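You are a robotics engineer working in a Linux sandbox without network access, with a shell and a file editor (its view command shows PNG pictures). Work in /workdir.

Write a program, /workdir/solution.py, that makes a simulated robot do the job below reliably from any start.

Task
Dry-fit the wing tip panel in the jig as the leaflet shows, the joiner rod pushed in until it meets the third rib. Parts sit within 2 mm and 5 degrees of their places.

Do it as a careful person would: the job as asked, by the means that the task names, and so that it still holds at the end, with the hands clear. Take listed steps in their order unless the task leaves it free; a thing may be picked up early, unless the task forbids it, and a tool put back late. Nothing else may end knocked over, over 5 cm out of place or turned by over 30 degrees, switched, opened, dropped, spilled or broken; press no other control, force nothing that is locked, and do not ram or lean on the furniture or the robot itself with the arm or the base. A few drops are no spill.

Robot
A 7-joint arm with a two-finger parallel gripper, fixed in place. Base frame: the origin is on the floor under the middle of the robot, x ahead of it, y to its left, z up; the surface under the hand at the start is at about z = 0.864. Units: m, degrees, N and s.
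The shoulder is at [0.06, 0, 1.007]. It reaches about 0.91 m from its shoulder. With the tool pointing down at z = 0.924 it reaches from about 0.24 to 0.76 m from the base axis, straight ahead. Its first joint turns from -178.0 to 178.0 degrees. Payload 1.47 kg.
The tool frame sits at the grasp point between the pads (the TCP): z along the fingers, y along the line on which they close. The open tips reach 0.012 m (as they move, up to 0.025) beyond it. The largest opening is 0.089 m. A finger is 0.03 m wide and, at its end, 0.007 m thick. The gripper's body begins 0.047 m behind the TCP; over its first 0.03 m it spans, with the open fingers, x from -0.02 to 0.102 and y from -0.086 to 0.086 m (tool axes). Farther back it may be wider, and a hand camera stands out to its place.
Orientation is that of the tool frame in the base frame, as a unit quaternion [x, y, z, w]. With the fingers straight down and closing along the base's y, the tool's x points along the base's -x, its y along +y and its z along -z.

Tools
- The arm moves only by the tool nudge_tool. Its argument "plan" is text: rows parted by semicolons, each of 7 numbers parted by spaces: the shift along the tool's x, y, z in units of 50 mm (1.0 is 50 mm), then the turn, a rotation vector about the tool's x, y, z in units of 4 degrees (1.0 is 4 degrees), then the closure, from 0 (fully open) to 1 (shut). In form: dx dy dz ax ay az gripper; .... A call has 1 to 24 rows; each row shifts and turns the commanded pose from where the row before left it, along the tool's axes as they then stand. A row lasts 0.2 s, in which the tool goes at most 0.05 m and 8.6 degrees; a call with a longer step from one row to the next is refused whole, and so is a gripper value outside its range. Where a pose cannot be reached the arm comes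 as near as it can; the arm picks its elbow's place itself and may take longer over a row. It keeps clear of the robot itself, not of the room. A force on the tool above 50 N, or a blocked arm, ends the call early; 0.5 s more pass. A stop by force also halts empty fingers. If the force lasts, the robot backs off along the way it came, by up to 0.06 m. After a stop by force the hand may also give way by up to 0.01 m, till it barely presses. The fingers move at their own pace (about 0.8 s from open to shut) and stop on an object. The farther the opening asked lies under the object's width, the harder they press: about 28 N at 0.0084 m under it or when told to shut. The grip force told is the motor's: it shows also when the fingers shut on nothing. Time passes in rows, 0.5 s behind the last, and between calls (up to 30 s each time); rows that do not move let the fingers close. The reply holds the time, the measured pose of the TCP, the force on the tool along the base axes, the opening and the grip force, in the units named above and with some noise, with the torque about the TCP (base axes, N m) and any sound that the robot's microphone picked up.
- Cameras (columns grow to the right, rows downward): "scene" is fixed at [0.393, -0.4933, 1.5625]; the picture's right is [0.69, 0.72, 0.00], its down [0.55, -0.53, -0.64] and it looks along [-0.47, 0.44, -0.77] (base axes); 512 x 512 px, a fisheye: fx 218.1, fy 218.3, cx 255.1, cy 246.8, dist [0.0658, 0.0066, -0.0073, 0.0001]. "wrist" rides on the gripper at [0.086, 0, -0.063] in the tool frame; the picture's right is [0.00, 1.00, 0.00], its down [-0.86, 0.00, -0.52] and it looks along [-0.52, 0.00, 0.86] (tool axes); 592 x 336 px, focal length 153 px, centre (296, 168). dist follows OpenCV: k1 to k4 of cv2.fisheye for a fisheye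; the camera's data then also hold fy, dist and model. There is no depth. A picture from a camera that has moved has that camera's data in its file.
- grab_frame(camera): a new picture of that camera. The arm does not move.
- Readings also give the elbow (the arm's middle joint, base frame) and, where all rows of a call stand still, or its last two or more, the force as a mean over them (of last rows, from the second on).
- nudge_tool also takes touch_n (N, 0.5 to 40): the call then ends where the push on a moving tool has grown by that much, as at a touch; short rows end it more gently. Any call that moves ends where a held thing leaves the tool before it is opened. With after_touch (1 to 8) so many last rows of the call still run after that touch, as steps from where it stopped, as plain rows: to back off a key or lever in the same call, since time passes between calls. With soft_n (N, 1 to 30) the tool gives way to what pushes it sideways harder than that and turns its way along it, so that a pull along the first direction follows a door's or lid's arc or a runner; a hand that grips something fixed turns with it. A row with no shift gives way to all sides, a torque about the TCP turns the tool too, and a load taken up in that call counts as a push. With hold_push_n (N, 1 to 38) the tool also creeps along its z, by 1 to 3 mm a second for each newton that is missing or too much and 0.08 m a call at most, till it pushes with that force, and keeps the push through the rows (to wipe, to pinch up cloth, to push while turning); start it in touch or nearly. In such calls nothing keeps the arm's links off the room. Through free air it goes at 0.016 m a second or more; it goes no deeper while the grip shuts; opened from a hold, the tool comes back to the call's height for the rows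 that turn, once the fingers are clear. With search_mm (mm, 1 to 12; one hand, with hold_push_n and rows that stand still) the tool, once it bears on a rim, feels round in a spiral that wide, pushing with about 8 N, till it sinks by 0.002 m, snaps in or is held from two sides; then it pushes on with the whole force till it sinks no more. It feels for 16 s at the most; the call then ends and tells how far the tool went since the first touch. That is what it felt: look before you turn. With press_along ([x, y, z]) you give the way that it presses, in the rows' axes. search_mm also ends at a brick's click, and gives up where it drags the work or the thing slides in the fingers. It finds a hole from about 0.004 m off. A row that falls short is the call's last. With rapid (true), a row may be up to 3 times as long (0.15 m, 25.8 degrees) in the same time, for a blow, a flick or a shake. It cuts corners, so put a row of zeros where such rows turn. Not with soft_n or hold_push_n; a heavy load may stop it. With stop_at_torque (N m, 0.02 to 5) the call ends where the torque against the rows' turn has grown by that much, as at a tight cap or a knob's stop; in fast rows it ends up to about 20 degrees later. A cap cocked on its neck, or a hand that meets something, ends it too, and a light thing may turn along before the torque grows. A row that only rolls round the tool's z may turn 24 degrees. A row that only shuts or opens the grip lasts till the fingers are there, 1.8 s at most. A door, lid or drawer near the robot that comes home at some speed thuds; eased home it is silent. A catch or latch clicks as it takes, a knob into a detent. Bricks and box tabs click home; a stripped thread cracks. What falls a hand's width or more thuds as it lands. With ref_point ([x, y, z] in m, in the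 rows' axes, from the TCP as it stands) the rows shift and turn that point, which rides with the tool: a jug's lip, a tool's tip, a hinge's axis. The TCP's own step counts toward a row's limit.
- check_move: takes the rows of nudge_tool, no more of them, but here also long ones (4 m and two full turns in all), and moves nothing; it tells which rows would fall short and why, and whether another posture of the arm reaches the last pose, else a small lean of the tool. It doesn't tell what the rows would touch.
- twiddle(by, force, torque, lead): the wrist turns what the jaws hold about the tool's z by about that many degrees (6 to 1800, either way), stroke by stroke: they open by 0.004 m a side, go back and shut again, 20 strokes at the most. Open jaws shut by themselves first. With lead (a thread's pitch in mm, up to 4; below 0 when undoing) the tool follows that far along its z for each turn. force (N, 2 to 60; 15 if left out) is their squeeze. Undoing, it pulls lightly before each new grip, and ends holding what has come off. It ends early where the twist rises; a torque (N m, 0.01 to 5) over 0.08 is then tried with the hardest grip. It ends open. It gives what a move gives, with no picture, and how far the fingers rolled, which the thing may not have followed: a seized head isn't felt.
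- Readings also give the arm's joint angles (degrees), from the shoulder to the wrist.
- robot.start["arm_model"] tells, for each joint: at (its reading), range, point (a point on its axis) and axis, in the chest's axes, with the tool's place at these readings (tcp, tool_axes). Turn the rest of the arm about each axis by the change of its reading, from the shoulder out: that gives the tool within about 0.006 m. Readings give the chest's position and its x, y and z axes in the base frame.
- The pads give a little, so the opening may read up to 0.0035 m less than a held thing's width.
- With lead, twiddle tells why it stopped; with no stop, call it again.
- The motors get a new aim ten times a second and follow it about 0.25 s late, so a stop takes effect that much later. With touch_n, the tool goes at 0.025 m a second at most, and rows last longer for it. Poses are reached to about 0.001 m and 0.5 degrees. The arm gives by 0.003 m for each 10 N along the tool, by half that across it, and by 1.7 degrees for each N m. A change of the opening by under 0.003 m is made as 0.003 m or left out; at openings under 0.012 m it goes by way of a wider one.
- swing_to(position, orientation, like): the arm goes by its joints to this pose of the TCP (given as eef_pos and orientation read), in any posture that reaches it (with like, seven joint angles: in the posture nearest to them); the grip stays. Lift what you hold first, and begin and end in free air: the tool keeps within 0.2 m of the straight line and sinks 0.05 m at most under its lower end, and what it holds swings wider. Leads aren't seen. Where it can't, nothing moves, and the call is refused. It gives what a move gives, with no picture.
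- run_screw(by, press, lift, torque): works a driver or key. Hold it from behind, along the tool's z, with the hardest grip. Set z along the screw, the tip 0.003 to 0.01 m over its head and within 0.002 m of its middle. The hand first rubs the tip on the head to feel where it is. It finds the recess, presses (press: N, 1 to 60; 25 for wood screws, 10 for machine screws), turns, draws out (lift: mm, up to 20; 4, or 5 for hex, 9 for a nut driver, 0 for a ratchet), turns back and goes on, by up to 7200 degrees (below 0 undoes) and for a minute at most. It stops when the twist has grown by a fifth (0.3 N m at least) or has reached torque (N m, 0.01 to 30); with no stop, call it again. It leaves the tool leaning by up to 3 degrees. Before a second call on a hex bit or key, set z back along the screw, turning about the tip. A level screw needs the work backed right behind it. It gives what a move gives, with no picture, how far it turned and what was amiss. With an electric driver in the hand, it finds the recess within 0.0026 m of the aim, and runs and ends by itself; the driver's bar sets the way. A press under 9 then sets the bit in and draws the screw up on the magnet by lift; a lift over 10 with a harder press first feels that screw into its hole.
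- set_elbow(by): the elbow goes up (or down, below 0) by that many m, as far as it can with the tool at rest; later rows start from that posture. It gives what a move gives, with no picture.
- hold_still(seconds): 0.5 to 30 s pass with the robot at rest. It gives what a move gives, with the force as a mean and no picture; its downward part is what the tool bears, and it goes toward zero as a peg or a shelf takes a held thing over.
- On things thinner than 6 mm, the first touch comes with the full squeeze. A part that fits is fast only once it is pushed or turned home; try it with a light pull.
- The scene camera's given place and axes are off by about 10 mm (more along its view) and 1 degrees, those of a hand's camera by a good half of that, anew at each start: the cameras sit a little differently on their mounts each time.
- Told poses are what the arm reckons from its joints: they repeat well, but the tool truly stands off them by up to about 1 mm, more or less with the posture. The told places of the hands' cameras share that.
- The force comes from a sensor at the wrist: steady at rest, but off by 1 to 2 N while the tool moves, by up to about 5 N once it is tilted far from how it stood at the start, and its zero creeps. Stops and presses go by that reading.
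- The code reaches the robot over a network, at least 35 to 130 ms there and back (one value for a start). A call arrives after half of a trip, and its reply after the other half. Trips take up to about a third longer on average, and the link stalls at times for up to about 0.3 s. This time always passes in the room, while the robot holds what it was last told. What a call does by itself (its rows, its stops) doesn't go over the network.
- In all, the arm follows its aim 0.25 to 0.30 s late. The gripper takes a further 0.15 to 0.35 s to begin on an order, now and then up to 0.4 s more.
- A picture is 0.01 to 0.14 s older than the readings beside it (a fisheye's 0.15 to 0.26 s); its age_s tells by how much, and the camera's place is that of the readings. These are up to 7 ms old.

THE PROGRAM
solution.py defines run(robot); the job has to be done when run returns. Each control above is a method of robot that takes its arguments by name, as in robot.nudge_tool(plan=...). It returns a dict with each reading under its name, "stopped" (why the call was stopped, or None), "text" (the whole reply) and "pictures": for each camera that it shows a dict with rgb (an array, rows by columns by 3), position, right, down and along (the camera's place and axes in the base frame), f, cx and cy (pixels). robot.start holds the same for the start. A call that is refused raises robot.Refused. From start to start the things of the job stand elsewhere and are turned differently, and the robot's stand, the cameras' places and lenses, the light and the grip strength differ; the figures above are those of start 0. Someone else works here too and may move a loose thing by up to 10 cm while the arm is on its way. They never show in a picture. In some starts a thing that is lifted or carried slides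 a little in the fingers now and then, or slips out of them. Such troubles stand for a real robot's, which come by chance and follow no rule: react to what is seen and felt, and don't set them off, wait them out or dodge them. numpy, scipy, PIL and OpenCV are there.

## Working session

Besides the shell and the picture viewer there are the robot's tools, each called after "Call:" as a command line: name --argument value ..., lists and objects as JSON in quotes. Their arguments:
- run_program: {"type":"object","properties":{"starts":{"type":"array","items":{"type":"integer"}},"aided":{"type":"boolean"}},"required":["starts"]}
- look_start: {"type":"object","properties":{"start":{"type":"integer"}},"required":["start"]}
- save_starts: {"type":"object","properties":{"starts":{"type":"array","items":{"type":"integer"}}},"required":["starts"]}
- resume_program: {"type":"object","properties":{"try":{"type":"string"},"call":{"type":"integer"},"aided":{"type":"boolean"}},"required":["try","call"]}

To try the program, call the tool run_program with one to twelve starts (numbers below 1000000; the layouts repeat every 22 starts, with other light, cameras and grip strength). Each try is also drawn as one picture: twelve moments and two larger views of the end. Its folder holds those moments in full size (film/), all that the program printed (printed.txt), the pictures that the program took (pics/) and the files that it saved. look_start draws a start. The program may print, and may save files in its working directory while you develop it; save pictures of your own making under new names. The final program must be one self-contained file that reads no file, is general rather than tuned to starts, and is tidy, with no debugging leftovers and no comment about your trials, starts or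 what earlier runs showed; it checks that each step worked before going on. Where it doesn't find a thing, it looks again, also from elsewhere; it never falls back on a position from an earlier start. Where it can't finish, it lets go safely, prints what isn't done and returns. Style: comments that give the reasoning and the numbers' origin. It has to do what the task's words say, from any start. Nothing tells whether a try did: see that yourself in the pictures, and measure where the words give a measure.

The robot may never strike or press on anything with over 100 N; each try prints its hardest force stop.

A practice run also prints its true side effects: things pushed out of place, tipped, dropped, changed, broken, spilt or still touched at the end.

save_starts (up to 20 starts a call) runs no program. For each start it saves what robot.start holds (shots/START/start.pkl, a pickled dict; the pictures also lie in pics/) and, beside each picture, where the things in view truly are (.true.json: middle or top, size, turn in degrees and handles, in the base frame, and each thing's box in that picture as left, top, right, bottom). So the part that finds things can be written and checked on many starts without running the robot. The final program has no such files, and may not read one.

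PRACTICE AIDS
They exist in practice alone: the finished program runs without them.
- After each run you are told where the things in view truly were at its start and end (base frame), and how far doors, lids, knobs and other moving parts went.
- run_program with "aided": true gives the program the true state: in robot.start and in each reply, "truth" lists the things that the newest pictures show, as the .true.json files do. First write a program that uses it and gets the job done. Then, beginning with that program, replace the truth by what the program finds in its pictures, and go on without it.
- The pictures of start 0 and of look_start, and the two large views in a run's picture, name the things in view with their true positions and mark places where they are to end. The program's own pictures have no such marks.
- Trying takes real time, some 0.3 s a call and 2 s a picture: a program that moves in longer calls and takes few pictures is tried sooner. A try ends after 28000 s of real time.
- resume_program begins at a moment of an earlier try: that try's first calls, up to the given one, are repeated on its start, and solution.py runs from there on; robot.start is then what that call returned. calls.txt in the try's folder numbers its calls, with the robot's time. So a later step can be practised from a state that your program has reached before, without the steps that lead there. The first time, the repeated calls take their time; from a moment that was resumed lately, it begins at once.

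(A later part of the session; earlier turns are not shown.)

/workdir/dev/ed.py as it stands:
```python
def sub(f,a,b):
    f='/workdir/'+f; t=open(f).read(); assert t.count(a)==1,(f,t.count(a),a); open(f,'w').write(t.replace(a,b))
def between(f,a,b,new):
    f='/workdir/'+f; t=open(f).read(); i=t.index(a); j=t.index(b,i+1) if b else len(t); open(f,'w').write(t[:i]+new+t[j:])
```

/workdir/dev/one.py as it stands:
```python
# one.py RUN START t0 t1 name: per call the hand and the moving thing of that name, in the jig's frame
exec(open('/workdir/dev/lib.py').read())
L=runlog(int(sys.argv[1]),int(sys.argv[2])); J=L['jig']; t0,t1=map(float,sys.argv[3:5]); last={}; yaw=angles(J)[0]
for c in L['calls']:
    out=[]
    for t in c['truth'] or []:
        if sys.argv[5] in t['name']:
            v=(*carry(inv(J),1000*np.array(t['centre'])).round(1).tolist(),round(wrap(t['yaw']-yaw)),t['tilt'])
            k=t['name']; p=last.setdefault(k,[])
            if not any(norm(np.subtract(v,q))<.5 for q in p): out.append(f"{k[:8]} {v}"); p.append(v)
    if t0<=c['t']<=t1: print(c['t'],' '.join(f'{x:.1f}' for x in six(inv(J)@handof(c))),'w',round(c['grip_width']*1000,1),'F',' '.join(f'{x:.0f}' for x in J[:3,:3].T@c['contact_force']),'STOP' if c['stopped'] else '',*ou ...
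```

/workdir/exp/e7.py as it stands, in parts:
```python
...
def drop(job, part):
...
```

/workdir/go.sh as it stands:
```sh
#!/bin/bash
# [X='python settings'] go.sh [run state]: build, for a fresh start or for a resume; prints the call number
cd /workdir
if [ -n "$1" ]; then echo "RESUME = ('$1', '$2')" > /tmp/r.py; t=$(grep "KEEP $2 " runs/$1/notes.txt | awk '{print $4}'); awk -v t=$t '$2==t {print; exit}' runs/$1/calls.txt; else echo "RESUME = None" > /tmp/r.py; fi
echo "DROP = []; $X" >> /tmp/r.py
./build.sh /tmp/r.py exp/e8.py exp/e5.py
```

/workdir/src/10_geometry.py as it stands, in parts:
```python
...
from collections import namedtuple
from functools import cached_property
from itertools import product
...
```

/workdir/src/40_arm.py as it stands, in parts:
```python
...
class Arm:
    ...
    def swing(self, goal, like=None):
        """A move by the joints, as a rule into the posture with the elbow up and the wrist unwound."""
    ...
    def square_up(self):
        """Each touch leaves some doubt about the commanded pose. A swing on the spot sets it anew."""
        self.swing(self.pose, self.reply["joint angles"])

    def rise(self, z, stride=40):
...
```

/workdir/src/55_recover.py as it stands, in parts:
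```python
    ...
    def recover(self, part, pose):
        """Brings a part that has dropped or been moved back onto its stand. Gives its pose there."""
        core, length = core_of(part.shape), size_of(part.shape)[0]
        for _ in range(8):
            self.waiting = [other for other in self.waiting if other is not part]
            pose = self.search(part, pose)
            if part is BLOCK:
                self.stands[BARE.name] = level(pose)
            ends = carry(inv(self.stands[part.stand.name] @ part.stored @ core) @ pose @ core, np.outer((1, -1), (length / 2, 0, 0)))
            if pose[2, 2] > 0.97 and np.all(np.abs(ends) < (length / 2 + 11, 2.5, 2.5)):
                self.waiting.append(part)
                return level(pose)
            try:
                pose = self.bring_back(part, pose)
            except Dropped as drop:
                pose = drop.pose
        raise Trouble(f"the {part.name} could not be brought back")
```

Call:
run_program --starts '[38,46,47,40,48,49]' --aided true

```text
start 38: the program ran to its end; ended at 1374 s after 409 calls; force stops 0; side effects: none; picture: runs/034_start38/film.png
truly, at the start (base frame, m): slotted main spar middle [0.215, 0.401, 0.884], turned -47.0 degrees; notched trailing edge middle [0.24, 0.424, 0.886], turned -47.0 degrees; bored root rib middle [0.485, 0.215, 0.886], turned -48.0 degrees; bored root rib middle [0.429, 0.278, 0.886], turned -48.0 degrees; outer rib middle [0.41, 0.299, 0.886], turned -48.0 degrees; outer rib middle [0.448, 0.257, 0.886], turned -48.0 degrees; outer rib middle [0.466, 0.236, 0.886], turned -48.0 degrees; outer rib middle [0.504, 0.195, 0.886], turned -48.0 degrees; slotted tip block middle [0.039, 0.707, 0.877], turned 90.0 degrees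; leading edge dowel middle [0.18, 0.369, 0.883], turned -47.0 degrees; square top spar middle [0.198, 0.384, 0.883], turned -47.0 degrees; rib holder middle [0.455, 0.245, 0.872], turned -48.0 degrees; stick rest middle [0.214, 0.399, 0.873], turned -47.0 degrees
truly, at the end (base frame, m): slotted main spar middle [0.315, 0.499, 0.889], turned -45.0 degrees; notched trailing edge middle [0.39, 0.574, 0.886], turned -45.0 degrees; bored root rib middle [0.485, 0.216, 0.886], turned -48.0 degrees; bored root rib middle [0.23, 0.473, 0.865], turned 111.0 degrees; outer rib middle [0.41, 0.299, 0.886], turned -48.0 degrees; outer rib middle [0.448, 0.258, 0.886], turned -48.0 degrees; outer rib middle [0.466, 0.237, 0.886], turned -48.0 degrees; outer rib middle [0.504, 0.195, 0.886], turned -48.0 degrees; slotted tip block middle [0.039, 0.707, 0.877], turned 90.0 degrees; leading edge dowel middle [0.174, 0.359, 0.878], turned -52.0 degrees; square top spar middle [0.2, 0.384, 0.885], turned -47.0 degrees; carbon joiner rod middle [0.019, 0.549, 0.884], turned -43.0 degrees; joiner rest middle [0.02, 0.55, 0.873], turned -43.0 degrees; stick rest middle [0.213, 0.396, 0.873], turned -45.0 degrees; upper right workbench drawer middle [0.283, 0.47, 0.72], slid to 0.0 (shut 0.0, open 0.3); lower right workbench drawer middle [0.283, 0.47, 0.626], slid to 0.0 (shut 0.0, open 0.3)
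truly, parts that move: upper right workbench drawer slides from 0 (shut) to 300 (open) mm: 0 at the start, 0 to 0 on the way, 0 at the end; lower right workbench drawer slides from 0 (shut) to 300 (open) mm: 0 at the start, 0 to 0 on the way, 0 at the end
Trouble('the rib 2 of the holder could not be brought back')

start 46: the program ran to its end; ended at 573 s after 324 calls; force stops 0; side effects: none; picture: runs/034_start46/film.png
truly, at the start (base frame, m): slotted main spar middle [0.197, 0.34, 0.884], turned -48.0 degrees; notched trailing edge middle [0.223, 0.362, 0.886], turned -48.0 degrees; bored root rib middle [0.528, 0.238, 0.886], turned -36.0 degrees; bored root rib middle [0.46, 0.288, 0.886], turned -36.0 degrees; outer rib middle [0.437, 0.304, 0.886], turned -36.0 degrees; outer rib middle [0.483, 0.271, 0.886], turned -36.0 degrees; outer rib middle [0.506, 0.255, 0.886], turned -36.0 degrees; outer rib middle [0.551, 0.222, 0.886], turned -36.0 degrees; slotted tip block middle [0.075, 0.724, 0.877], turned 169.0 degrees; leading edge dowel middle [0.162, 0.308, 0.883], turned -48.0 degrees; square top spar middle [0.179, 0.324, 0.883], turned -48.0 degrees; carbon joiner rod middle [0.018, 0.508, 0.884], turned -59.0 degrees; stick rest middle [0.196, 0.338, 0.873], turned -48.0 degrees; joiner rest middle [0.018, 0.509, 0.873], turned -59.0 degrees; wing panel leaflet middle [0.524, 0.61, 1.179], turned -45.0 degrees; rib holder middle [0.493, 0.261, 0.872], turned -36.0 degrees
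truly, at the end (base frame, m): slotted main spar middle [0.279, 0.464, 0.889], turned -45.0 degrees; notched trailing edge middle [0.354, 0.539, 0.884], turned -45.0 degrees; bored root rib middle [0.244, 0.535, 0.893], turned -45.0 degrees; bored root rib middle [0.208, 0.57, 0.893], turned -45.0 degrees; outer rib middle [0.23, 0.414, 0.876], turned -135.0 degrees; outer rib middle [0.482, 0.272, 0.886], turned -36.0 degrees; outer rib middle [0.504, 0.256, 0.886], turned -36.0 degrees; outer rib middle [0.55, 0.223, 0.886], turned -36.0 degrees; slotted tip block middle [0.075, 0.724, 0.877], turned 169.0 degrees; leading edge dowel middle [0.16, 0.308, 0.883], turned -49.0 degrees; square top spar middle [0.178, 0.323, 0.883], turned -49.0 degrees; stick rest middle [0.195, 0.337, 0.873], turned -49.0 degrees; upper right workbench drawer middle [0.248, 0.434, 0.72], slid to 0.0 (shut 0.0, open 0.3); lower right workbench drawer middle [0.248, 0.434, 0.626], slid to 0.0 (shut 0.0, open 0.3); rib holder middle [0.492, 0.262, 0.872], turned -36.0 degrees; waxed paper carton middle [0.58, 0.467, 0.889], turned -51.0 degrees
truly, parts that move: upper right workbench drawer slides from 0 (shut) to 300 (open) mm: 0 at the start, 0 to 0 on the way, 0 at the end; lower right workbench drawer slides from 0 (shut) to 300 (open) mm: 0 at the start, 0 to 0 on the way, 0 at the end
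Refused('it found no way there; nothing moved')

start 47: the program ran to its end; ended at 790 s after 432 calls; force stops 0; side effects: none; picture: runs/034_start47/film.png
truly, at the start (base frame, m): slotted main spar middle [0.116, 0.417, 0.884], turned -47.0 degrees; notched trailing edge middle [0.14, 0.44, 0.886], turned -47.0 degrees; bored root rib middle [0.479, 0.205, 0.886], turned -27.0 degrees; bored root rib middle [0.404, 0.243, 0.886], turned -27.0 degrees; outer rib middle [0.379, 0.256, 0.886], turned -27.0 degrees; outer rib middle [0.429, 0.231, 0.886], turned -27.0 degrees; outer rib middle [0.454, 0.218, 0.886], turned -27.0 degrees; outer rib middle [0.504, 0.193, 0.886], turned -27.0 degrees; slotted tip block middle [0.039, 0.669, 0.877], turned -143.0 degrees; leading edge dowel middle [0.081, 0.384, 0.883], turned -47.0 degrees; square top spar middle [0.098, 0.4, 0.883], turned -47.0 degrees; carbon joiner rod middle [-0.094, 0.614, 0.884], turned -58.0 degrees; stick rest middle [0.114, 0.416, 0.873], turned -47.0 degrees; joiner rest middle [-0.093, 0.614, 0.873], turned -58.0 degrees; wing panel leaflet middle [0.476, 0.646, 1.179], turned -45.0 degrees
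truly, at the end (base frame, m): slotted main spar middle [0.244, 0.498, 0.889], turned -45.0 degrees; notched trailing edge middle [0.32, 0.574, 0.884], turned -45.0 degrees; bored root rib middle [0.208, 0.569, 0.893], turned -45.0 degrees; bored root rib middle [0.173, 0.604, 0.893], turned -45.0 degrees; outer rib middle [0.244, 0.533, 0.893], turned -45.0 degrees; outer rib middle [0.429, 0.231, 0.886], turned -27.0 degrees; outer rib middle [0.454, 0.218, 0.886], turned -27.0 degrees; outer rib middle [0.504, 0.193, 0.886], turned -27.0 degrees; slotted tip block middle [0.039, 0.669, 0.877], turned -143.0 degrees; leading edge dowel middle [0.081, 0.385, 0.883], turned -47.0 degrees; square top spar middle [0.098, 0.401, 0.883], turned -47.0 degrees; carbon joiner rod middle [-0.094, 0.614, 0.884], turned -58.0 degrees; stick rest middle [0.114, 0.416, 0.873], turned -47.0 degrees; wing panel leaflet middle [0.476, 0.646, 1.179], turned -45.0 degrees; waxed paper carton middle [0.544, 0.502, 0.889], turned -51.0 degrees; joiner rest middle [-0.093, 0.614, 0.873], turned -58.0 degrees

start 40: the program ran to its end; ended at 1379 s after 576 calls; force stops 0; side effects: none; picture: runs/034_start40/film.png
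truly, at the start (base frame, m): slotted main spar middle [0.476, 0.179, 0.884], turned -95.0 degrees; notched trailing edge middle [0.51, 0.176, 0.886], turned -95.0 degrees; bored root rib middle [0.683, -0.133, 0.886], turned -77.0 degrees; bored root rib middle [0.664, -0.051, 0.886], turned -77.0 degrees; outer rib middle [0.658, -0.024, 0.886], turned -77.0 degrees; outer rib middle [0.67, -0.078, 0.886], turned -77.0 degrees; outer rib middle [0.677, -0.105, 0.886], turned -77.0 degrees; outer rib middle [0.69, -0.16, 0.886], turned -77.0 degrees; slotted tip block middle [0.47, 0.578, 0.877], turned 5.0 degrees; leading edge dowel middle [0.429, 0.183, 0.883], turned -95.0 degrees; square top spar middle [0.453, 0.181, 0.883], turned -95.0 degrees; carbon joiner rod middle [0.526, 0.573, 0.884], turned -97.0 degrees; stick rest middle [0.474, 0.18, 0.873], turned -95.0 degrees; rib holder middle [0.671, -0.092, 0.872], turned -77.0 degrees
truly, at the end (base frame, m): slotted main spar middle [0.625, 0.23, 0.889], turned -90.0 degrees; notched trailing edge middle [0.732, 0.23, 0.884], turned -90.0 degrees; bored root rib middle [0.65, 0.305, 0.893], turned -90.0 degrees; bored root rib middle [0.65, 0.355, 0.893], turned -90.0 degrees; outer rib middle [0.65, 0.255, 0.893], turned -90.0 degrees; outer rib middle [0.67, -0.079, 0.886], turned -76.0 degrees; slotted tip block middle [0.47, 0.578, 0.877], turned 5.0 degrees; leading edge dowel middle [0.429, 0.184, 0.883], turned -95.0 degrees; square top spar middle [0.452, 0.182, 0.883], turned -95.0 degrees; carbon joiner rod middle [0.526, 0.573, 0.884], turned -97.0 degrees; stick rest middle [0.474, 0.18, 0.873], turned -95.0 degrees; wing panel leaflet middle [0.895, 0.165, 1.179], turned -89.0 degrees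; waxed paper carton middle [0.84, 0.02, 0.889], turned -96.0 degrees; joiner rest middle [0.527, 0.573, 0.873], turned -97.0 degrees; rib holder middle [0.671, -0.094, 0.872], turned -76.0 degrees

start 48: the program ran to its end; ended at 842 s after 439 calls; force stops 0; side effects: none; picture: runs/034_start48/film.png
truly, at the start (base frame, m): slotted main spar middle [0.257, 0.366, 0.884], turned -48.0 degrees; notched trailing edge middle [0.282, 0.388, 0.886], turned -48.0 degrees; bored root rib middle [0.544, 0.17, 0.886], turned -29.0 degrees; bored root rib middle [0.471, 0.211, 0.886], turned -29.0 degrees; outer rib middle [0.446, 0.224, 0.886], turned -29.0 degrees; outer rib middle [0.495, 0.197, 0.886], turned -29.0 degrees; outer rib middle [0.52, 0.184, 0.886], turned -29.0 degrees; outer rib middle [0.569, 0.157, 0.886], turned -29.0 degrees; slotted tip block middle [0.195, 0.66, 0.877], turned -43.0 degrees; leading edge dowel middle [0.222, 0.334, 0.883], turned -48.0 degrees; square top spar middle [0.239, 0.349, 0.883], turned -48.0 degrees; carbon joiner rod middle [0.058, 0.522, 0.884], turned -27.0 degrees; stick rest middle [0.255, 0.364, 0.873], turned -48.0 degrees; rib holder middle [0.506, 0.188, 0.872], turned -29.0 degrees
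truly, at the end (base frame, m): slotted main spar middle [0.349, 0.464, 0.889], turned 135.0 degrees; notched trailing edge middle [0.426, 0.539, 0.884], turned -45.0 degrees; bored root rib middle [0.314, 0.534, 0.893], turned -45.0 degrees; bored root rib middle [0.279, 0.569, 0.893], turned -45.0 degrees; outer rib middle [0.35, 0.498, 0.893], turned -45.0 degrees; outer rib middle [0.57, 0.156, 0.886], turned -29.0 degrees; slotted tip block middle [0.195, 0.66, 0.877], turned -43.0 degrees; leading edge dowel middle [0.225, 0.322, 0.883], turned -48.0 degrees; square top spar middle [0.242, 0.338, 0.883], turned -48.0 degrees; carbon joiner rod middle [0.058, 0.522, 0.884], turned -27.0 degrees; stick rest middle [0.258, 0.352, 0.873], turned -48.0 degrees; joiner rest middle [0.058, 0.523, 0.873], turned -27.0 degrees; wing panel leaflet middle [0.582, 0.611, 1.179], turned -45.0 degrees; waxed paper carton middle [0.65, 0.467, 0.889], turned -51.0 degrees; rib holder middle [0.507, 0.188, 0.872], turned -29.0 degrees

start 49: the program ran to its end; ended at 826 s after 452 calls; force stops 0; side effects: none; picture: runs/034_start49/film.png
truly, at the start (base frame, m): slotted main spar middle [0.152, 0.383, 0.884], turned -38.0 degrees; notched trailing edge middle [0.173, 0.409, 0.886], turned -38.0 degrees; bored root rib middle [0.449, 0.129, 0.886], turned -65.0 degrees; bored root rib middle [0.414, 0.206, 0.886], turned -65.0 degrees; outer rib middle [0.402, 0.231, 0.886], turned -65.0 degrees; outer rib middle [0.425, 0.18, 0.886], turned -65.0 degrees; outer rib middle [0.437, 0.155, 0.886], turned -65.0 degrees; outer rib middle [0.46, 0.104, 0.886], turned -65.0 degrees; slotted tip block middle [0.07, 0.71, 0.877], turned -160.0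 degrees; leading edge dowel middle [0.122, 0.346, 0.883], turned -38.0 degrees; square top spar middle [0.137, 0.364, 0.883], turned -38.0 degrees; carbon joiner rod middle [-0.051, 0.564, 0.884], turned -29.0 degrees; stick rest middle [0.151, 0.381, 0.873], turned -38.0 degrees; joiner rest middle [-0.05, 0.565, 0.873], turned -29.0 degrees; wing panel leaflet middle [0.511, 0.611, 1.179], turned -45.0 degrees; upper right workbench drawer middle [0.248, 0.434, 0.72], slid to 0.0 (shut 0.0, open 0.3)
truly, at the end (base frame, m): slotted main spar middle [0.279, 0.464, 0.889], turned -45.0 degrees; notched trailing edge middle [0.355, 0.539, 0.884], turned -45.0 degrees; bored root rib middle [0.243, 0.534, 0.893], turned -46.0 degrees; bored root rib middle [0.208, 0.57, 0.893], turned -45.0 degrees; outer rib middle [0.278, 0.499, 0.893], turned -45.0 degrees; outer rib middle [0.426, 0.18, 0.886], turned -65.0 degrees; outer rib middle [0.437, 0.155, 0.886], turned -65.0 degrees; outer rib middle [0.461, 0.104, 0.886], turned -65.0 degrees; slotted tip block middle [0.07, 0.71, 0.877], turned -160.0 degrees; leading edge dowel middle [0.126, 0.349, 0.883], turned -38.0 degrees; square top spar middle [0.14, 0.368, 0.883], turned -38.0 degrees; carbon joiner rod middle [-0.051, 0.564, 0.884], turned -29.0 degrees; stick rest middle [0.154, 0.385, 0.873], turned -39.0 degrees; upper right workbench drawer middle [0.248, 0.434, 0.72], slid to 0.0 (shut 0.0, open 0.3); wing panel leaflet middle [0.511, 0.611, 1.179], turned -45.0 degrees; waxed paper carton middle [0.58, 0.467, 0.889], turned -51.0 degrees
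truly, parts that move: upper right workbench drawer slides from 0 (shut) to 300 (open) mm: 0 at the start, 0 to 0 on the way, 0 at the end; lower right workbench drawer slides from 0 (shut) to 300 (open) mm: 0 at the start, 0 to 0 on the way, 0 at the end
```

```bash
cd /workdir && for s in 38 46; do python3 dev/story.py 34 $s; done; tail -22 runs/034_start46/notes.txt | cut -c1-170
```

```text
KEEP survey t 41.3
DROPPED the main spar slipped out of the fingers
#0 t70 true [-1.3 -179 8.2 ] tilt 3 seek [-1.2 -178 7.6 -4.7 -2.5 .10 ] .45
     grab [0 0 -4.4 180 0 0 ] 15 0
     grip 2.8 [0.3 0.4 0 ] [-0.3 -0.4 -2.5 -0.2 0.2 -0.2 ]
#1 t134 true [-1.3 -174 4.2 ] tilt 0
     grip 2.8 [-0.1 0.2 -0.2] [-0.5 0.4 -0.1 0 -0.1 -0.1 ]
KEEP spar t 187.3
KEEP edge t 237.2
DROPPED the rib 2 of the holder slipped out of the fingers
#2 t270 true [250 -114 1.2 ] tilt 90 seek [251 -114 2.1 82 -0.2 90] .40
     pinned [0.5 0.6 -0.5 0.1 0.1 -0.2] [0 0.3 0.5]
     drag [0 12] 13 [0.4 21 0.7 0.1 0 -0.4] [1.3 -1 3.5] None
#3 t324 true [240 -111 1.2 ] tilt 90 seek [240 -111 1.2 82 -0.2 89 ] .40
     pinned [0.8 -0.3 0.1 0 0.2 0.1] [0 -0.1 0 ]
     grab [58 5.8 -2.1 0 0 0 ] 28 0
     grip 15.5 [0.2 0.2 0.7] [0.2 -0.2 0.9 0 0.1 -0.1]
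     prop [-40 -100 0 0 0 0] 0 True [0.1 0 0.4 0.2 0 0.1 ] [-0.2 0.1 0.7]
     pushed False [-0.1 -23 -8.4 90 0.1 -0.1] [-3.2 -3.7 4.2]
     grip 2.8 [-0.8 0 2.3] [0 -0.1 0.4 0 0 -0.1]
#4 t424 true [-42 -114 -11.8] tilt 79 seek [-47 -225 4 -158 4.9 .18] .27
#5 t429 true [-42 -114 -11.8] tilt 79 seek [-47 -225 4 -158 4.9 .18] .27
#6 t464 true [-42 -114 -11.8] tilt 79 seek [-47 -225 4 -158 4.9 .18] .27
#7 t500 true [-42 -114 -11.8] tilt 79 seek [-47 -225 4 -158 4.9 .18] .27
#8 t534 true [-42 -114 -11.8] tilt 79 seek [-42 -114 -12.8 -180 -1.1 -80] .28
#9 t569 true [-42 -114 -11.8] tilt 79 seek [-42 -114 -12.8 -180 -1.1 -80] .28
#10 t602 true [-42 -114 -11.8] tilt 79 seek [-42 -114 -12.8 -180 -1.1 -80] .28
#11 t636 true [-42 -114 -11.8] tilt 79 seek [-42 -114 -12.8 -180 -1.1 -80] .28
#12 t671 true [-42 -114 -11.8] tilt 79 seek [-42 -114 -12.8 -180 -1.1 -80] .28
     pinned [-0.8 -0.5 2.5 0.2 0.1 -0.1] [-0.1 -0.4 0.4]
     drag [0 -12] 33 [1.1 -18.4 0.5 -180 0 -0.5] [1.7 2.1 4.7] None
#13 t758 true [-42 -126 -11.8 ] tilt 79 seek [-59 -216 11.3 179 -1.4 -54] .39
#14 t762 true [-42 -126 -11.8 ] tilt 79 seek [-59 -216 11.3 179 -1.4 -54] .39
     grab [0 0.1 -5.4 180 0 0 ] 35 0
     grip 0 [0.6 -0.5 6.5] [0.5 -1.2 1.5 0 0 -0.3]
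#15 t840 true [-42 -124 -11.8 ] tilt 80 seek [-29 -219 7.2 179 -0.8 -73] .35
     pinned [0.2 -0.6 -0.6 0 0 0.3] [0 0.1 -0.3]
     grab [0 0.1 -2.4 180 0 0 ] 39 0
     grip 0 [-0.1 -0.1 5.5] [1 -1.4 3 0.2 0 0 ]
#16 t904 true [-42 -124 -14.8 ] tilt 90 seek [-5.2 -227 3.1 -180 .49 -89] .36
     pinned [-0.4 -0.1 3.5 -0.1 0 -0.3] [0.3 0 0.2]
     grab [0 0.1 -2.3 180 0 0 ] 39 0
     grip 0 [0 -1.4 4.3] [0.1 -0.7 1.8 -0.1 0 -0.3]
#17 t969 true [-42 -114 -14.8 ] tilt 90 seek [-60 -199 11.1 179 -2.5 30] .33
     grab [0 0.1 -2.5 0 0 0 ] 28 0
     grip 0 [0.1 -0.1 2.2] [0.4 -0.4 -0.9 0.1 0 0 ]
#18 t1016 true [-42 -113 -13.8 ] tilt 90 seek [-50 -261 -11 176 -2.4 40] .22
#19 t1020 true [-42 -113 -13.8 ] tilt 90 seek [-58 -192 -2.3 178 -1.3 2] .23
#20 t1054 true [-42 -113 -13.8 ] tilt 90 seek [-59 -192 11.9 175 -5.6 36] .25
#21 t1088 true [-42 -113 -13.8 ] tilt 90 seek [-59 -192 11.9 175 -5.6 36] .25
#22 t1124 true [-42 -113 -13.8 ] tilt 90 seek [-64 -193 15.1 -1 -2.2 -24 ] .27
#23 t1158 true [-42 -113 -13.8 ] tilt 90 seek [-64 -193 15.1 -1 -2.2 -24 ] .27
#24 t1192 true [-42 -113 -13.8 ] tilt 90 seek [-77 -232 -4.2 -157 2.1 -35] .32
#25 t1227 true [-42 -113 -13.8 ] tilt 90 seek [-77 -232 -4.2 -157 2.1 -35] .32
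#26 t1262 true [-42 -113 -13.8 ] tilt 90 seek [-77 -232 -4.2 -157 2.1 -35] .32
#27 t1296 true [-42 -113 -13.8 ] tilt 90 seek [-77 -232 -4.2 -157 2.1 -35] .32
     grab [-53 2.9 -11.4 180 0 0 ] 24 0
     grip 0 [0.2 0.1 -0.3] [0.2 0.1 -0.1 0.2 0 0.1]
<run_path>.Trouble: the rib 2 of the holder could not be brought back
KEEP
KEEP survey t 42.4
DROPPED the main spar slipped out of the fingers
#0 t72 true [27 -180 10.2 ] tilt 0 seek [27 -180 10.1 -6.9 -0.1 .32] .51
     grab [0 0 -5 180 0 0 ] 15.1 0
     grip 2.7 [-0.3 0.1 0 ] [0.4 -0.1 -3.1 -0.1 -0.2 0.2 ]
#1 t126 true [29 -182 3.2 ] tilt 0
     grip 3.2 [0 0.2 -0.2] [0.4 -0.3 0.2 0 0 0 ]
KEEP spar t 173.5
KEEP edge t 217.2
DROPPED the rib 2 of the holder slipped out of the fingers
#2 t255 true [261 -26 0.2 ] tilt 90 seek [261 -25 1.4 102 -0.1 89] .43
     pinned [0 -0.3 0.1 0 0.1 -0.1 ] [-0.4 0 0.1]
     grab [48 4.3 -2.2 0 0 0 ] 30 0
     grip 18.1 [0 0.1 0.6] [0.2 0.1 0.5 0 0.1 -0.1 ]
     prop [-20 -100 0 0 0 0] 0 False [0.1 -0.2 0.8 0.1 -0.2 0.2] [-0.4 1.1 -0.9]
     pushed False [-0.2 -22 -8.3 90 0 0.1] [-2.3 -1.9 2.7]
     grip 3.2 [0.1 1 1.8] [-0.7 0 1 0 0 0 ]
#3 t363 true [252 -30 5.2 ] tilt 0
     grip 2.7 [-0.2 0.3 -0.4] [0.5 -0.4 0 0.1 0 0.2]
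KEEP rib1 t 416.9
DROPPED the rib 5 of the holder slipped out of the fingers
#4 t437 true [335 -22 5.2 ] tilt 0
     grip 2.7 [-0.1 0.1 -0.4] [0.1 -0.3 0.5 0.1 0.1 -0.2]
KEEP rib2 t 491.8
DROPPED the rib 1 of the holder slipped out of the fingers
#5 t511 true [208 -40 0.2 ] tilt 90 seek [208 -39 1.8 106 -0.3 -91] .55
     pinned [0.4 -0.3 -0.5 -0.2 0.2 0] [-0.2 0.2 0 ]
     grab [0 0.1 -2.3 180 0 0 ] 39 0
     grip 26 [-0.3 -0.1 -0.2] [0.3 0.3 0.1 -0.2 0.2 0]
     prop [0 -100 0 0 0 0] 0 False [0 0.4 0.5 0.1 0 0] [-0.2 1.4 -0.9]
KEEP
    ~~~~~~~~~~~~^^^^^^^^^
  File "solution.py", line 964, in release
    self.withdraw()
    ~~~~~~~~~~~~~^^
  File "solution.py", line 969, in withdraw
    arm.square_up()
    ~~~~~~~~~~~~~^^
  File "solution.py", line 704, in square_up
    self.swing(self.pose, self.reply["joint angles"])
    ~~~~~~~~~~^^^^^^^^^^^^^^^^^^^^^^^^^^^^^^^^^^^^^^^
  File "solution.py", line 697, in swing
    self.note(self.robot.swing_to(position=(tool[:3, 3] / 1000).tolist(), like=[float(angle) for angle in like],
              ~~~~~~~~~~~~~~~~~~~^^^^^^^^^^^^^^^^^^^^^^^^^^^^^^^^^^^^^^^^^^^^^^^^^^^^^^^^^^^^^^^^^^^^^^^^^^^^^^^
                                  orientation=Rotation.from_matrix(tool[:3, :3]).as_quat().tolist()))
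                                  ^^^^^^^^^^^^^^^^^^^^^^^^^^^^^^^^^^^^^^^^^^^^^^^^^^^^^^^^^^^^^^^^^^
           ~~~~~~~~~~~~^^
Refused: it found no way there; nothing moved
```

```bash
cd /workdir && for s in 48 40; do python3 dev/story.py 34 $s; done
```

```text
KEEP survey t 41.0
DROPPED the main spar slipped out of the fingers
#0 t71 true [-1.2 -164 2.7 ] tilt 90 seek [-0.9 -164 3 -2.6 0 -91] .57
     pinned [-0.1 -0.6 0.5 0 0 -0.3] [-0.1 -0.4 0.9]
     drag [-30 12] 24 [-42 18.1 -2.8 -0.1 0 0 ] [-0.1 -0.2 0.3] None
#1 t126 true [13.6 -166 2.7 ] tilt 90 seek [13.1 -166 2.9 -2.7 .05 -90] .48
     pinned [0.2 -0.5 0.5 0.1 -0.1 -0.1 ] [0 -0.3 0.4]
     drag [-30 12] 0 [-42 17.4 0.7 0.1 0 -0.3] [-0.9 0.8 3.2] None
#2 t182 true [38 -177 2.7 ] tilt 90 seek [38 -177 2.8 -2.9 .02 -91] .67
     pinned [0.5 -0.5 0.7 -0.1 -0.2 -0.2] [-0.1 -0.3 0.8]
     grab [-130 0 -2.2 180 0 0 ] 26 0
     grip 18.1 [-0.1 -0.4 0.6] [0.1 0 -0.4 0 0.1 0.1 ]
     pushed False [0.1 -3.8 -8.1 -0.2 0 0.1] [-0.3 -0.5 0.3]
     pushed False [0.4 4.9 -8.5 -0.2 0 0.3] [-0.4 -0.5 0.3]
     pushed False [0.6 1.8 -8.2 -0.2 0 0.1] [-0.3 -0.4 0.2]
     grip 3.3 [0.2 0.3 0.4] [0.2 -0.2 -0.1 0 0.1 0.1]
#3 t285 true [13.6 -174 3.7 ] tilt 0
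     grip 3 [-0.4 -0.3 0.5] [0 0.4 0.1 -0.1 0.1 0.1 ]
KEEP spar t 334.3
KEEP edge t 376.9
DROPPED the rib 2 of the holder slipped out of the fingers
#4 t406 true [264 -129 5.7 ] tilt 0
     grip 3 [-0.6 0 0.3] [0.2 -0.1 -0.1 0.1 0.2 -0.2 ]
KEEP rib1 t 459.5
DROPPED the rib 5 of the holder slipped out of the fingers
#5 t480 true [338 -103 0.7 ] tilt 90 seek [338 -103 1.6 108 -0.7 -90] .44
     pinned [0.1 0.1 -0.2 -0.2 -0.2 0] [-0.6 -0.2 0.7]
     grab [-53 5 -2 180 0 0 ] 29 0
     grip 16.6 [-0.3 0 0 ] [0 -0.3 -0.3 -0.2 -0.3 0]
     prop [0 -100 0 0 0 0] 0 False [0.1 0 -0.7 0.2 0 -0.2 ] [-0.9 0.8 0.5]
     pushed False [-0.2 -23 -8.9 90 0.3 0.2] [-4.3 -4.3 4.3]
     grip 3 [-1.4 -1.3 3.8] [-0.1 -0.4 1.7 0 0 0 ]
#6 t599 true [345 -102 5.7 ] tilt 0
     grip 3 [-0.6 0 0.3] [0.7 -0.1 0.7 0.1 0.1 0.1]
KEEP rib2 t 653.1
DROPPED the rib 1 of the holder slipped out of the fingers
#7 t673 true [229 -139 0.7 ] tilt 90 seek [229 -139 1.1 112 .15 -91] .56
     pinned [-0.3 -0.2 0.4 0 0 -0.2] [-0.5 -0.3 1.4]
     grab [0 0.1 -2.2 180 0 0 ] 39 0
     grip 26 [-0.3 -0.3 0.2] [0.1 -0.3 -0.5 0 0 -0.2]
     prop [55 -100 0 0 0 0] 0 False [0.4 0 0.1 0.2 0.1 -0.1] [-1 0.4 0.4]
     pushed False [0.3 -21 -9.4 90 0.2 0.2] [-0.5 -0.9 1 ]
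     grip 3.3 [-0.6 -0.6 2.5] [0.2 -0.1 0.6 0 0 0.1]
#8 t788 true [238 -134 5.7 ] tilt 0
     grip 3.3 [-0.4 -0.6 0.3] [-0.2 -0.3 -0.4 -0.1 0.1 -0.1]
KEEP rib3 t 842.4
KEEP
KEEP survey t 42.4
DROPPED the main spar slipped out of the fingers
#0 t72 true [45 -190 10.8 ] tilt 0 seek [45 -190 11.2 -7.5 .01 -0.2 ] .43
     grab [0 0 -5 0 0 0 ] 15.1 0
     grip 2.8 [0.3 0.1 0.1] [0.4 -0.3 -0.7 0.1 0.1 -0.2]
#1 t130 true [51 -183 3.8 ] tilt 0
     grip 2.8 [0.3 0 0 ] [0.3 -0.1 0.1 0.1 -0.1 -0.1]
DROPPED the main spar slipped out of the fingers
#2 t150 true [51 -183 3.8 ] tilt 0
     grip 2.8 [0.1 -0.1 -0.1] [0.1 -0.1 0.5 0 0 -0.2]
KEEP spar t 208.7
KEEP edge t 254.9
DROPPED the rib 2 of the holder slipped out of the fingers
#3 t290 true [270 0.1 0.8 ] tilt 90 seek [271 -0.8 2.6 102 -0.6 -92] .37
     pinned [0.4 -0.1 -1.2 0 -0.1 0.2] [-0.1 -0.1 0.8]
     drag [30 0] 9 [42 0 0.6 180 -0.1 0.2] [1.9 0.5 3.3] None
#4 t345 true [276 -27 0.8 ] tilt 90 seek [276 -27 1.9 103 -0.8 -89] .34
     pinned [-0.2 0 -0.5 -0.3 -0.1 0.2] [0.4 -0.5 0.1]
     drag [30 12] 0 [42 17.6 -0.5 180 0.1 0] [0.3 0.3 1.3] None
#5 t400 true [296 -51 -0.2 ] tilt 90 seek [297 -50 1.4 104 -11.7 -89] .41
     pinned [-0.1 -0.1 -0.1 -0.1 0.1 0] [0.2 -0.2 0.4]
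     drag [0 -6] 8 [-0.3 -6.9 0.6 180 -0.1 -0.1] [1 -2.1 3.8] None
#6 t452 true [290 -52 -0.2 ] tilt 90 seek [290 -52 1.1 104 -12.1 -91] .42
     pinned [0.2 -0.1 0.2 -0.1 0.1 -0.1 ] [0.1 0 0.1]
     grab [-48 4.7 8.4 180 0 0 ] 30 0
     grip 0 [0.5 -0.6 -0.1] [0 -0.5 1 -0.1 0.1 -0.1 ]
#7 t516 true [296 -55 -0.2 ] tilt 95 seek [296 -55 -0.6 127 -11.3 -95] .42
     pinned [-0.1 -0.5 2 -0.1 0.1 -0.1] [0.3 -0.3 0.1]
     drag [15 0] 0 [20 -0.3 -1.8 180 0 -0.1] [0.4 0.9 1.8] None
#8 t571 true [305 -66 -3.2 ] tilt 94 seek [304 -66 -2.6 127 -9.6 -92 ] .39
     pinned [0.4 -0.4 2.6 0.1 -0.2 0] [0 -0.1 0.4]
     grab [29 0 -9.9 180 0 0 ] 39 0
     grip 27 [0.3 -0.2 -0.3] [0.2 -0.3 -0.3 -0.1 0 0.1]
     prop [35 -100 0 0 0 0] 4 True [0.1 2.1 2.8 0.3 0 -0.2 ] [0.3 -0.3 -0.7]
     pushed False [-0.4 -22 -8.7 90 0 -0.1] [-3.8 0 3 ]
     grip 3.2 [-0.7 -0.2 2.7] [0.5 -0.1 1.9 -0.2 0 -0.2]
#9 t688 true [280 4.1 5.8 ] tilt 0
     grip 2.8 [0.1 -0.7 -0.1] [0 -0.4 0.6 0.2 0.2 0]
KEEP rib1 t 746.8
DROPPED the rib 5 of the holder slipped out of the fingers
#10 t766 true [357 24 12.8 ] tilt 0 seek [357 24 13.1 102 -0.4 .19] .31
#11 t770 true [357 24 12.8 ] tilt 0 seek [357 24 13.1 102 -0.4 .19] .31
#12 t805 true [357 24 12.8 ] tilt 0 seek [357 24 13.1 102 -0.4 .19] .31
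#13 t838 true [357 24 12.8 ] tilt 0 seek [356 25 14.8 103 -0.9 .88] .32
#14 t872 true [357 24 12.8 ] tilt 0 seek [356 24 14.6 103 -1.4 1] .32
#15 t906 true [357 24 12.8 ] tilt 0 seek [357 23 10.8 102 -3.5 -0.6] .41
#16 t941 true [357 24 12.8 ] tilt 0 seek [357 25 13.7 103 1.3 0] .41
     grab [0 0 -0.4 180 0 0 ] 15 0
     grip 2.8 [0.1 -0.4 -0.1] [0.5 -0.2 -2.6 -0.3 -0.2 0.1]
#17 t1025 true [362 22 5.8 ] tilt 0 seek [362 22 5.6 103 -0.4 .44] .32
#18 t1031 true [362 22 5.8 ] tilt 0 seek [362 22 5.6 103 -0.4 .45] .32
#19 t1066 true [362 22 5.8 ] tilt 0 seek [362 22 5.6 103 -0.4 .45] .32
#20 t1100 true [362 22 5.8 ] tilt 0
     grip 2.8 [0.4 -0.6 -0.4] [0.5 0.1 -0.3 0 -0.1 0]
KEEP rib2 t 1187.3
DROPPED the rib 1 of the holder slipped out of the fingers
#21 t1206 true [209 -15.9 -15.2 ] tilt 90 seek [209 -15.6 -14.8 94 .49 91] .57
#22 t1210 true [209 -15.9 -15.2 ] tilt 90 seek [209 -15.6 -14.8 94 .49 91] .57
     pinned [0.3 0.4 0.1 0.3 0.2 -0.1] [-0.1 -0.4 0 ]
     grab [-14.5 0 -0.9 0 0 0 ] 39 0
     grip 27 [0.4 -0.4 -0.3] [0 0.1 -0.4 0.2 0.1 0 ]
     prop [0 -100 0 0 0 0] 0 False [-0.2 -0.2 0.3 0.1 -0.1 0.2] [0.2 -0.4 -0.3]
     pushed False [-0.4 -22 -8.9 90 -0.1 -0.2] [-1.9 -0.6 2 ]
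     grip 3.2 [0.6 -0.1 1.1] [0.1 -0.5 0.3 0 0.1 -0.2]
#23 t1322 true [255 -1.9 5.8 ] tilt 0
     grip 3.2 [0.5 -0.4 -0.3] [0.1 1 -0.4 0.1 0.2 0.1]
KEEP rib3 t 1379.0
KEEP
```

```bash
cd /workdir && python3 dev/one.py 34 38 366 426 'bored' | cut -c1-150; echo; python3 dev/one.py 34 48 535 575 'bored' | cut -c1-150
```

```text
373.0 240.5 -111.1 27.7 81.8 0.0 -0.1 w 0.0 F 0 -0 -0  bored ro (239.8, -111.4, 1.2, 56, 90)
373.8 240.5 -111.1 27.4 81.8 0.1 0.0 w 0.0 F -0 -0 -0 
374.8 240.5 -111.3 59.2 81.8 0.0 0.0 w 0.0 F -0 0 -0 
376.1 242.8 -53.1 58.7 81.8 0.1 -0.1 w 28.0 F -0 0 -0 
378.0 243.0 -53.1 26.9 81.8 0.1 0.0 w 28.0 F -0 0 -0 
380.2 243.0 -53.2 -0.1 81.8 0.1 -0.1 w 28.0 F -0 -0 0 STOP bored ro (239.8, -111.4, 1.2, -158, 90)
381.9 242.9 -53.1 0.2 81.8 0.1 -0.1 w 15.5 F -0 0 1  bored ro (237.7, -110.7, 2.2, -99, 90)
383.3 242.7 -53.7 25.0 81.8 0.1 -0.1 w 15.5 F -0 -0 -1  bored ro (237.7, -112.1, 26.2, -73, 90)
384.2 243.2 -53.5 58.0 81.8 0.1 0.0 w 15.5 F -0 -0 -1  bored ro (237.7, -112.1, 60.2, -107, 90)
388.2 -98.1 -107.0 58.8 -179.9 0.1 -35.3 w 15.5 F 0 -0 -0  bored ro (-39.5, -105.1, 62.2, 90, 55)
390.8 -97.9 -107.5 9.3 -179.9 0.1 -34.9 w 15.5 F 0 0 0  bored ro (-39.5, -105.1, 12.2, 90, 55)
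393.0 -98.1 -107.9 -5.0 -179.9 0.1 -34.9 w 15.5 F -0 -0 1 STOP bored ro (-39.5, -106.5, -1.8, 90, 55)
394.8 -97.3 -107.2 -5.2 -179.9 0.1 -34.9 w 21.1 F -0 0 -0  bored ro (-40.2, -107.2, -4.8, 89, 42)
396.0 -97.2 -107.3 20.5 180.0 0.1 -35.0 w 21.1 F -0 -0 0  bored ro (-40.2, -107.2, -4.8, 89, 43)
396.8 -96.6 -107.2 20.4 -179.9 0.1 -34.9 w 21.1 F -0 0 -0 
397.7 -96.8 -107.4 58.3 180.0 0.0 -34.9 w 21.1 F 0 0 -0 
400.9 -39.9 -141.7 59.1 90.2 0.0 0.0 w 0.0 F -0 -0 -0 
404.4 -40.0 -141.9 -12.8 90.3 0.0 -0.1 w 0.0 F 0 0 -0 
406.7 -39.6 -130.8 -12.7 90.3 0.1 0.0 w 0.0 F -0 0 -0 
408.7 -40.1 -122.6 -8.4 90.4 0.1 -0.1 w 0.0 F 0 -5 4  bored ro (-40.9, -103.7, -3.8, 90, 31)
409.5 -39.9 -123.7 -9.5 90.3 0.0 -0.1 w 0.0 F -0 -0 1 
410.8 -39.4 -124.6 15.2 90.3 0.0 0.0 w 0.0 F -0 -0 -0 
411.6 -39.5 -124.7 14.9 90.3 0.1 0.0 w 0.0 F -0 -0 -1 
412.7 -39.3 -125.4 58.2 90.3 0.0 0.0 w 0.0 F 0 0 -1 
415.7 -39.3 -101.7 58.6 -179.8 0.0 -0.3 w 16.0 F -1 -0 -1 
417.6 -40.0 -102.3 28.6 180.0 -0.0 -0.1 w 16.0 F -0 0 -0 
419.4 -39.7 -101.7 0.4 180.0 -0.0 -0.1 w 16.0 F -0 0 -0 
421.3 -40.0 -101.9 1.1 180.0 -0.0 -0.1 w 2.8 F -1 -1 2  bored ro (-41.6, -101.6, -2.8, 90, 1)
422.7 -39.9 -102.2 25.0 180.0 -0.0 -0.1 w 2.8 F -0 0 -0  bored ro (-40.9, -102.3, 21.2, 90, 0)
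423.6 -39.2 -102.0 58.4 180.0 0.0 -0.3 w 0.0 F 0 0 -1  bored ro (-43.0, -114.3, -9.8, 91, 72)
424.0 -39.8 -102.2 58.4 180.0 -0.0 -0.1 w 0.0 F 0 0 -1 STOP bored ro (-42.3, -113.6, -11.8, 90, 79)

535.4 327.3 -50.7 26.9 107.8 -0.2 0.0 w 28.9 F -0 -0 0 
537.3 326.8 -50.5 -1.1 107.9 -0.2 0.0 w 28.9 F -0 -0 -0  bored ro (338.9, -102.4, 0.7, -166, 90)
538.9 327.1 -50.6 -0.8 107.8 -0.3 -0.0 w 16.6 F -0 -0 0  bored ro (338.9, -102.4, 1.7, -65, 90)
540.3 326.6 -50.9 24.8 107.8 -0.3 -0.0 w 16.6 F -0 -0 -0  bored ro (338.9, -102.4, 26.7, -79, 90)
542.0 326.7 -50.7 58.6 107.9 0.0 0.0 w 16.6 F -0 -0 0  bored ro (338.9, -102.4, 60.7, 96, 90)
546.4 54.4 -108.3 57.7 -0.0 -0.0 34.9 w 16.6 F -1 -0 0  bored ro (1.6, -105.9, 61.7, -90, 55)
549.7 53.0 -106.5 9.6 0.1 -0.1 34.8 w 16.6 F -1 -0 0  bored ro (0.2, -104.5, 13.7, -90, 55)
551.6 53.2 -106.8 -5.5 0.1 -0.1 34.8 w 16.6 F -1 -0 0  bored ro (0.2, -104.5, -1.3, -90, 55)
553.2 53.2 -106.5 -4.6 0.1 -0.1 34.9 w 22.6 F -1 1 3  bored ro (0.9, -106.6, -5.3, -90, 42)
554.5 53.2 -106.6 19.8 0.1 -0.1 34.8 w 22.9 F -1 -0 0 
555.3 53.2 -106.6 19.6 0.1 -0.1 34.8 w 22.9 F -1 -0 0 
556.2 53.6 -107.2 58.5 -0.0 -0.1 34.9 w 22.9 F -1 -0 0 
559.4 -0.4 -141.7 59.0 90.2 0.1 0.3 w 0.0 F 0 -0 0 
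562.9 0.1 -141.9 -12.6 89.9 0.1 0.3 w 0.0 F 0 -1 -0 
565.3 0.6 -130.9 -12.7 90.0 0.2 0.2 w 0.0 F -0 -1 0 
567.4 -0.2 -122.7 -8.9 90.0 0.3 0.2 w 0.0 F 0 -6 4  bored ro (0.9, -103.8, -4.3, -90, 32)
568.2 0.7 -124.0 -9.7 89.9 0.1 0.3 w 0.0 F -0 -0 0  bored ro (0.9, -103.8, -4.3, -90, 31)
569.4 0.1 -124.5 15.5 89.9 0.1 0.3 w 0.0 F -0 -0 0 
570.3 0.1 -124.3 15.6 89.9 0.1 0.3 w 0.0 F -0 -0 0 
571.3 0.2 -124.2 58.9 89.9 0.0 0.3 w 0.0 F -0 -0 -0 
574.4 -0.1 -101.5 58.6 -179.9 -0.0 -0.1 w 15.9 F -0 -0 0 
```

```bash
cd /workdir && python3 - <<'E'
exec(open('dev/ed.py').read())
f='src/40_arm.py'
sub(f,'''        """Each touch leaves some doubt about the commanded pose. A swing on the spot sets it anew."""
        self.swing(self.pose, self.reply["joint angles"])
''','''        """Each touch leaves some doubt about the commanded pose. A swing on the spot sets it anew, where one is allowed."""
        with suppress(self.robot.Refused):
            self.swing(self.pose, self.reply["joint angles"])
''')
sub('src/10_geometry.py','from functools','from contextlib import suppress\nfrom functools')
sub('src/55_recover.py','''            except Dropped as drop:
                pose = drop.pose
''','''            except Dropped as drop:
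                print('DROPPED again', drop)  #D
                pose = drop.pose
''')
E
./go.sh
```

```text
(no output)
```

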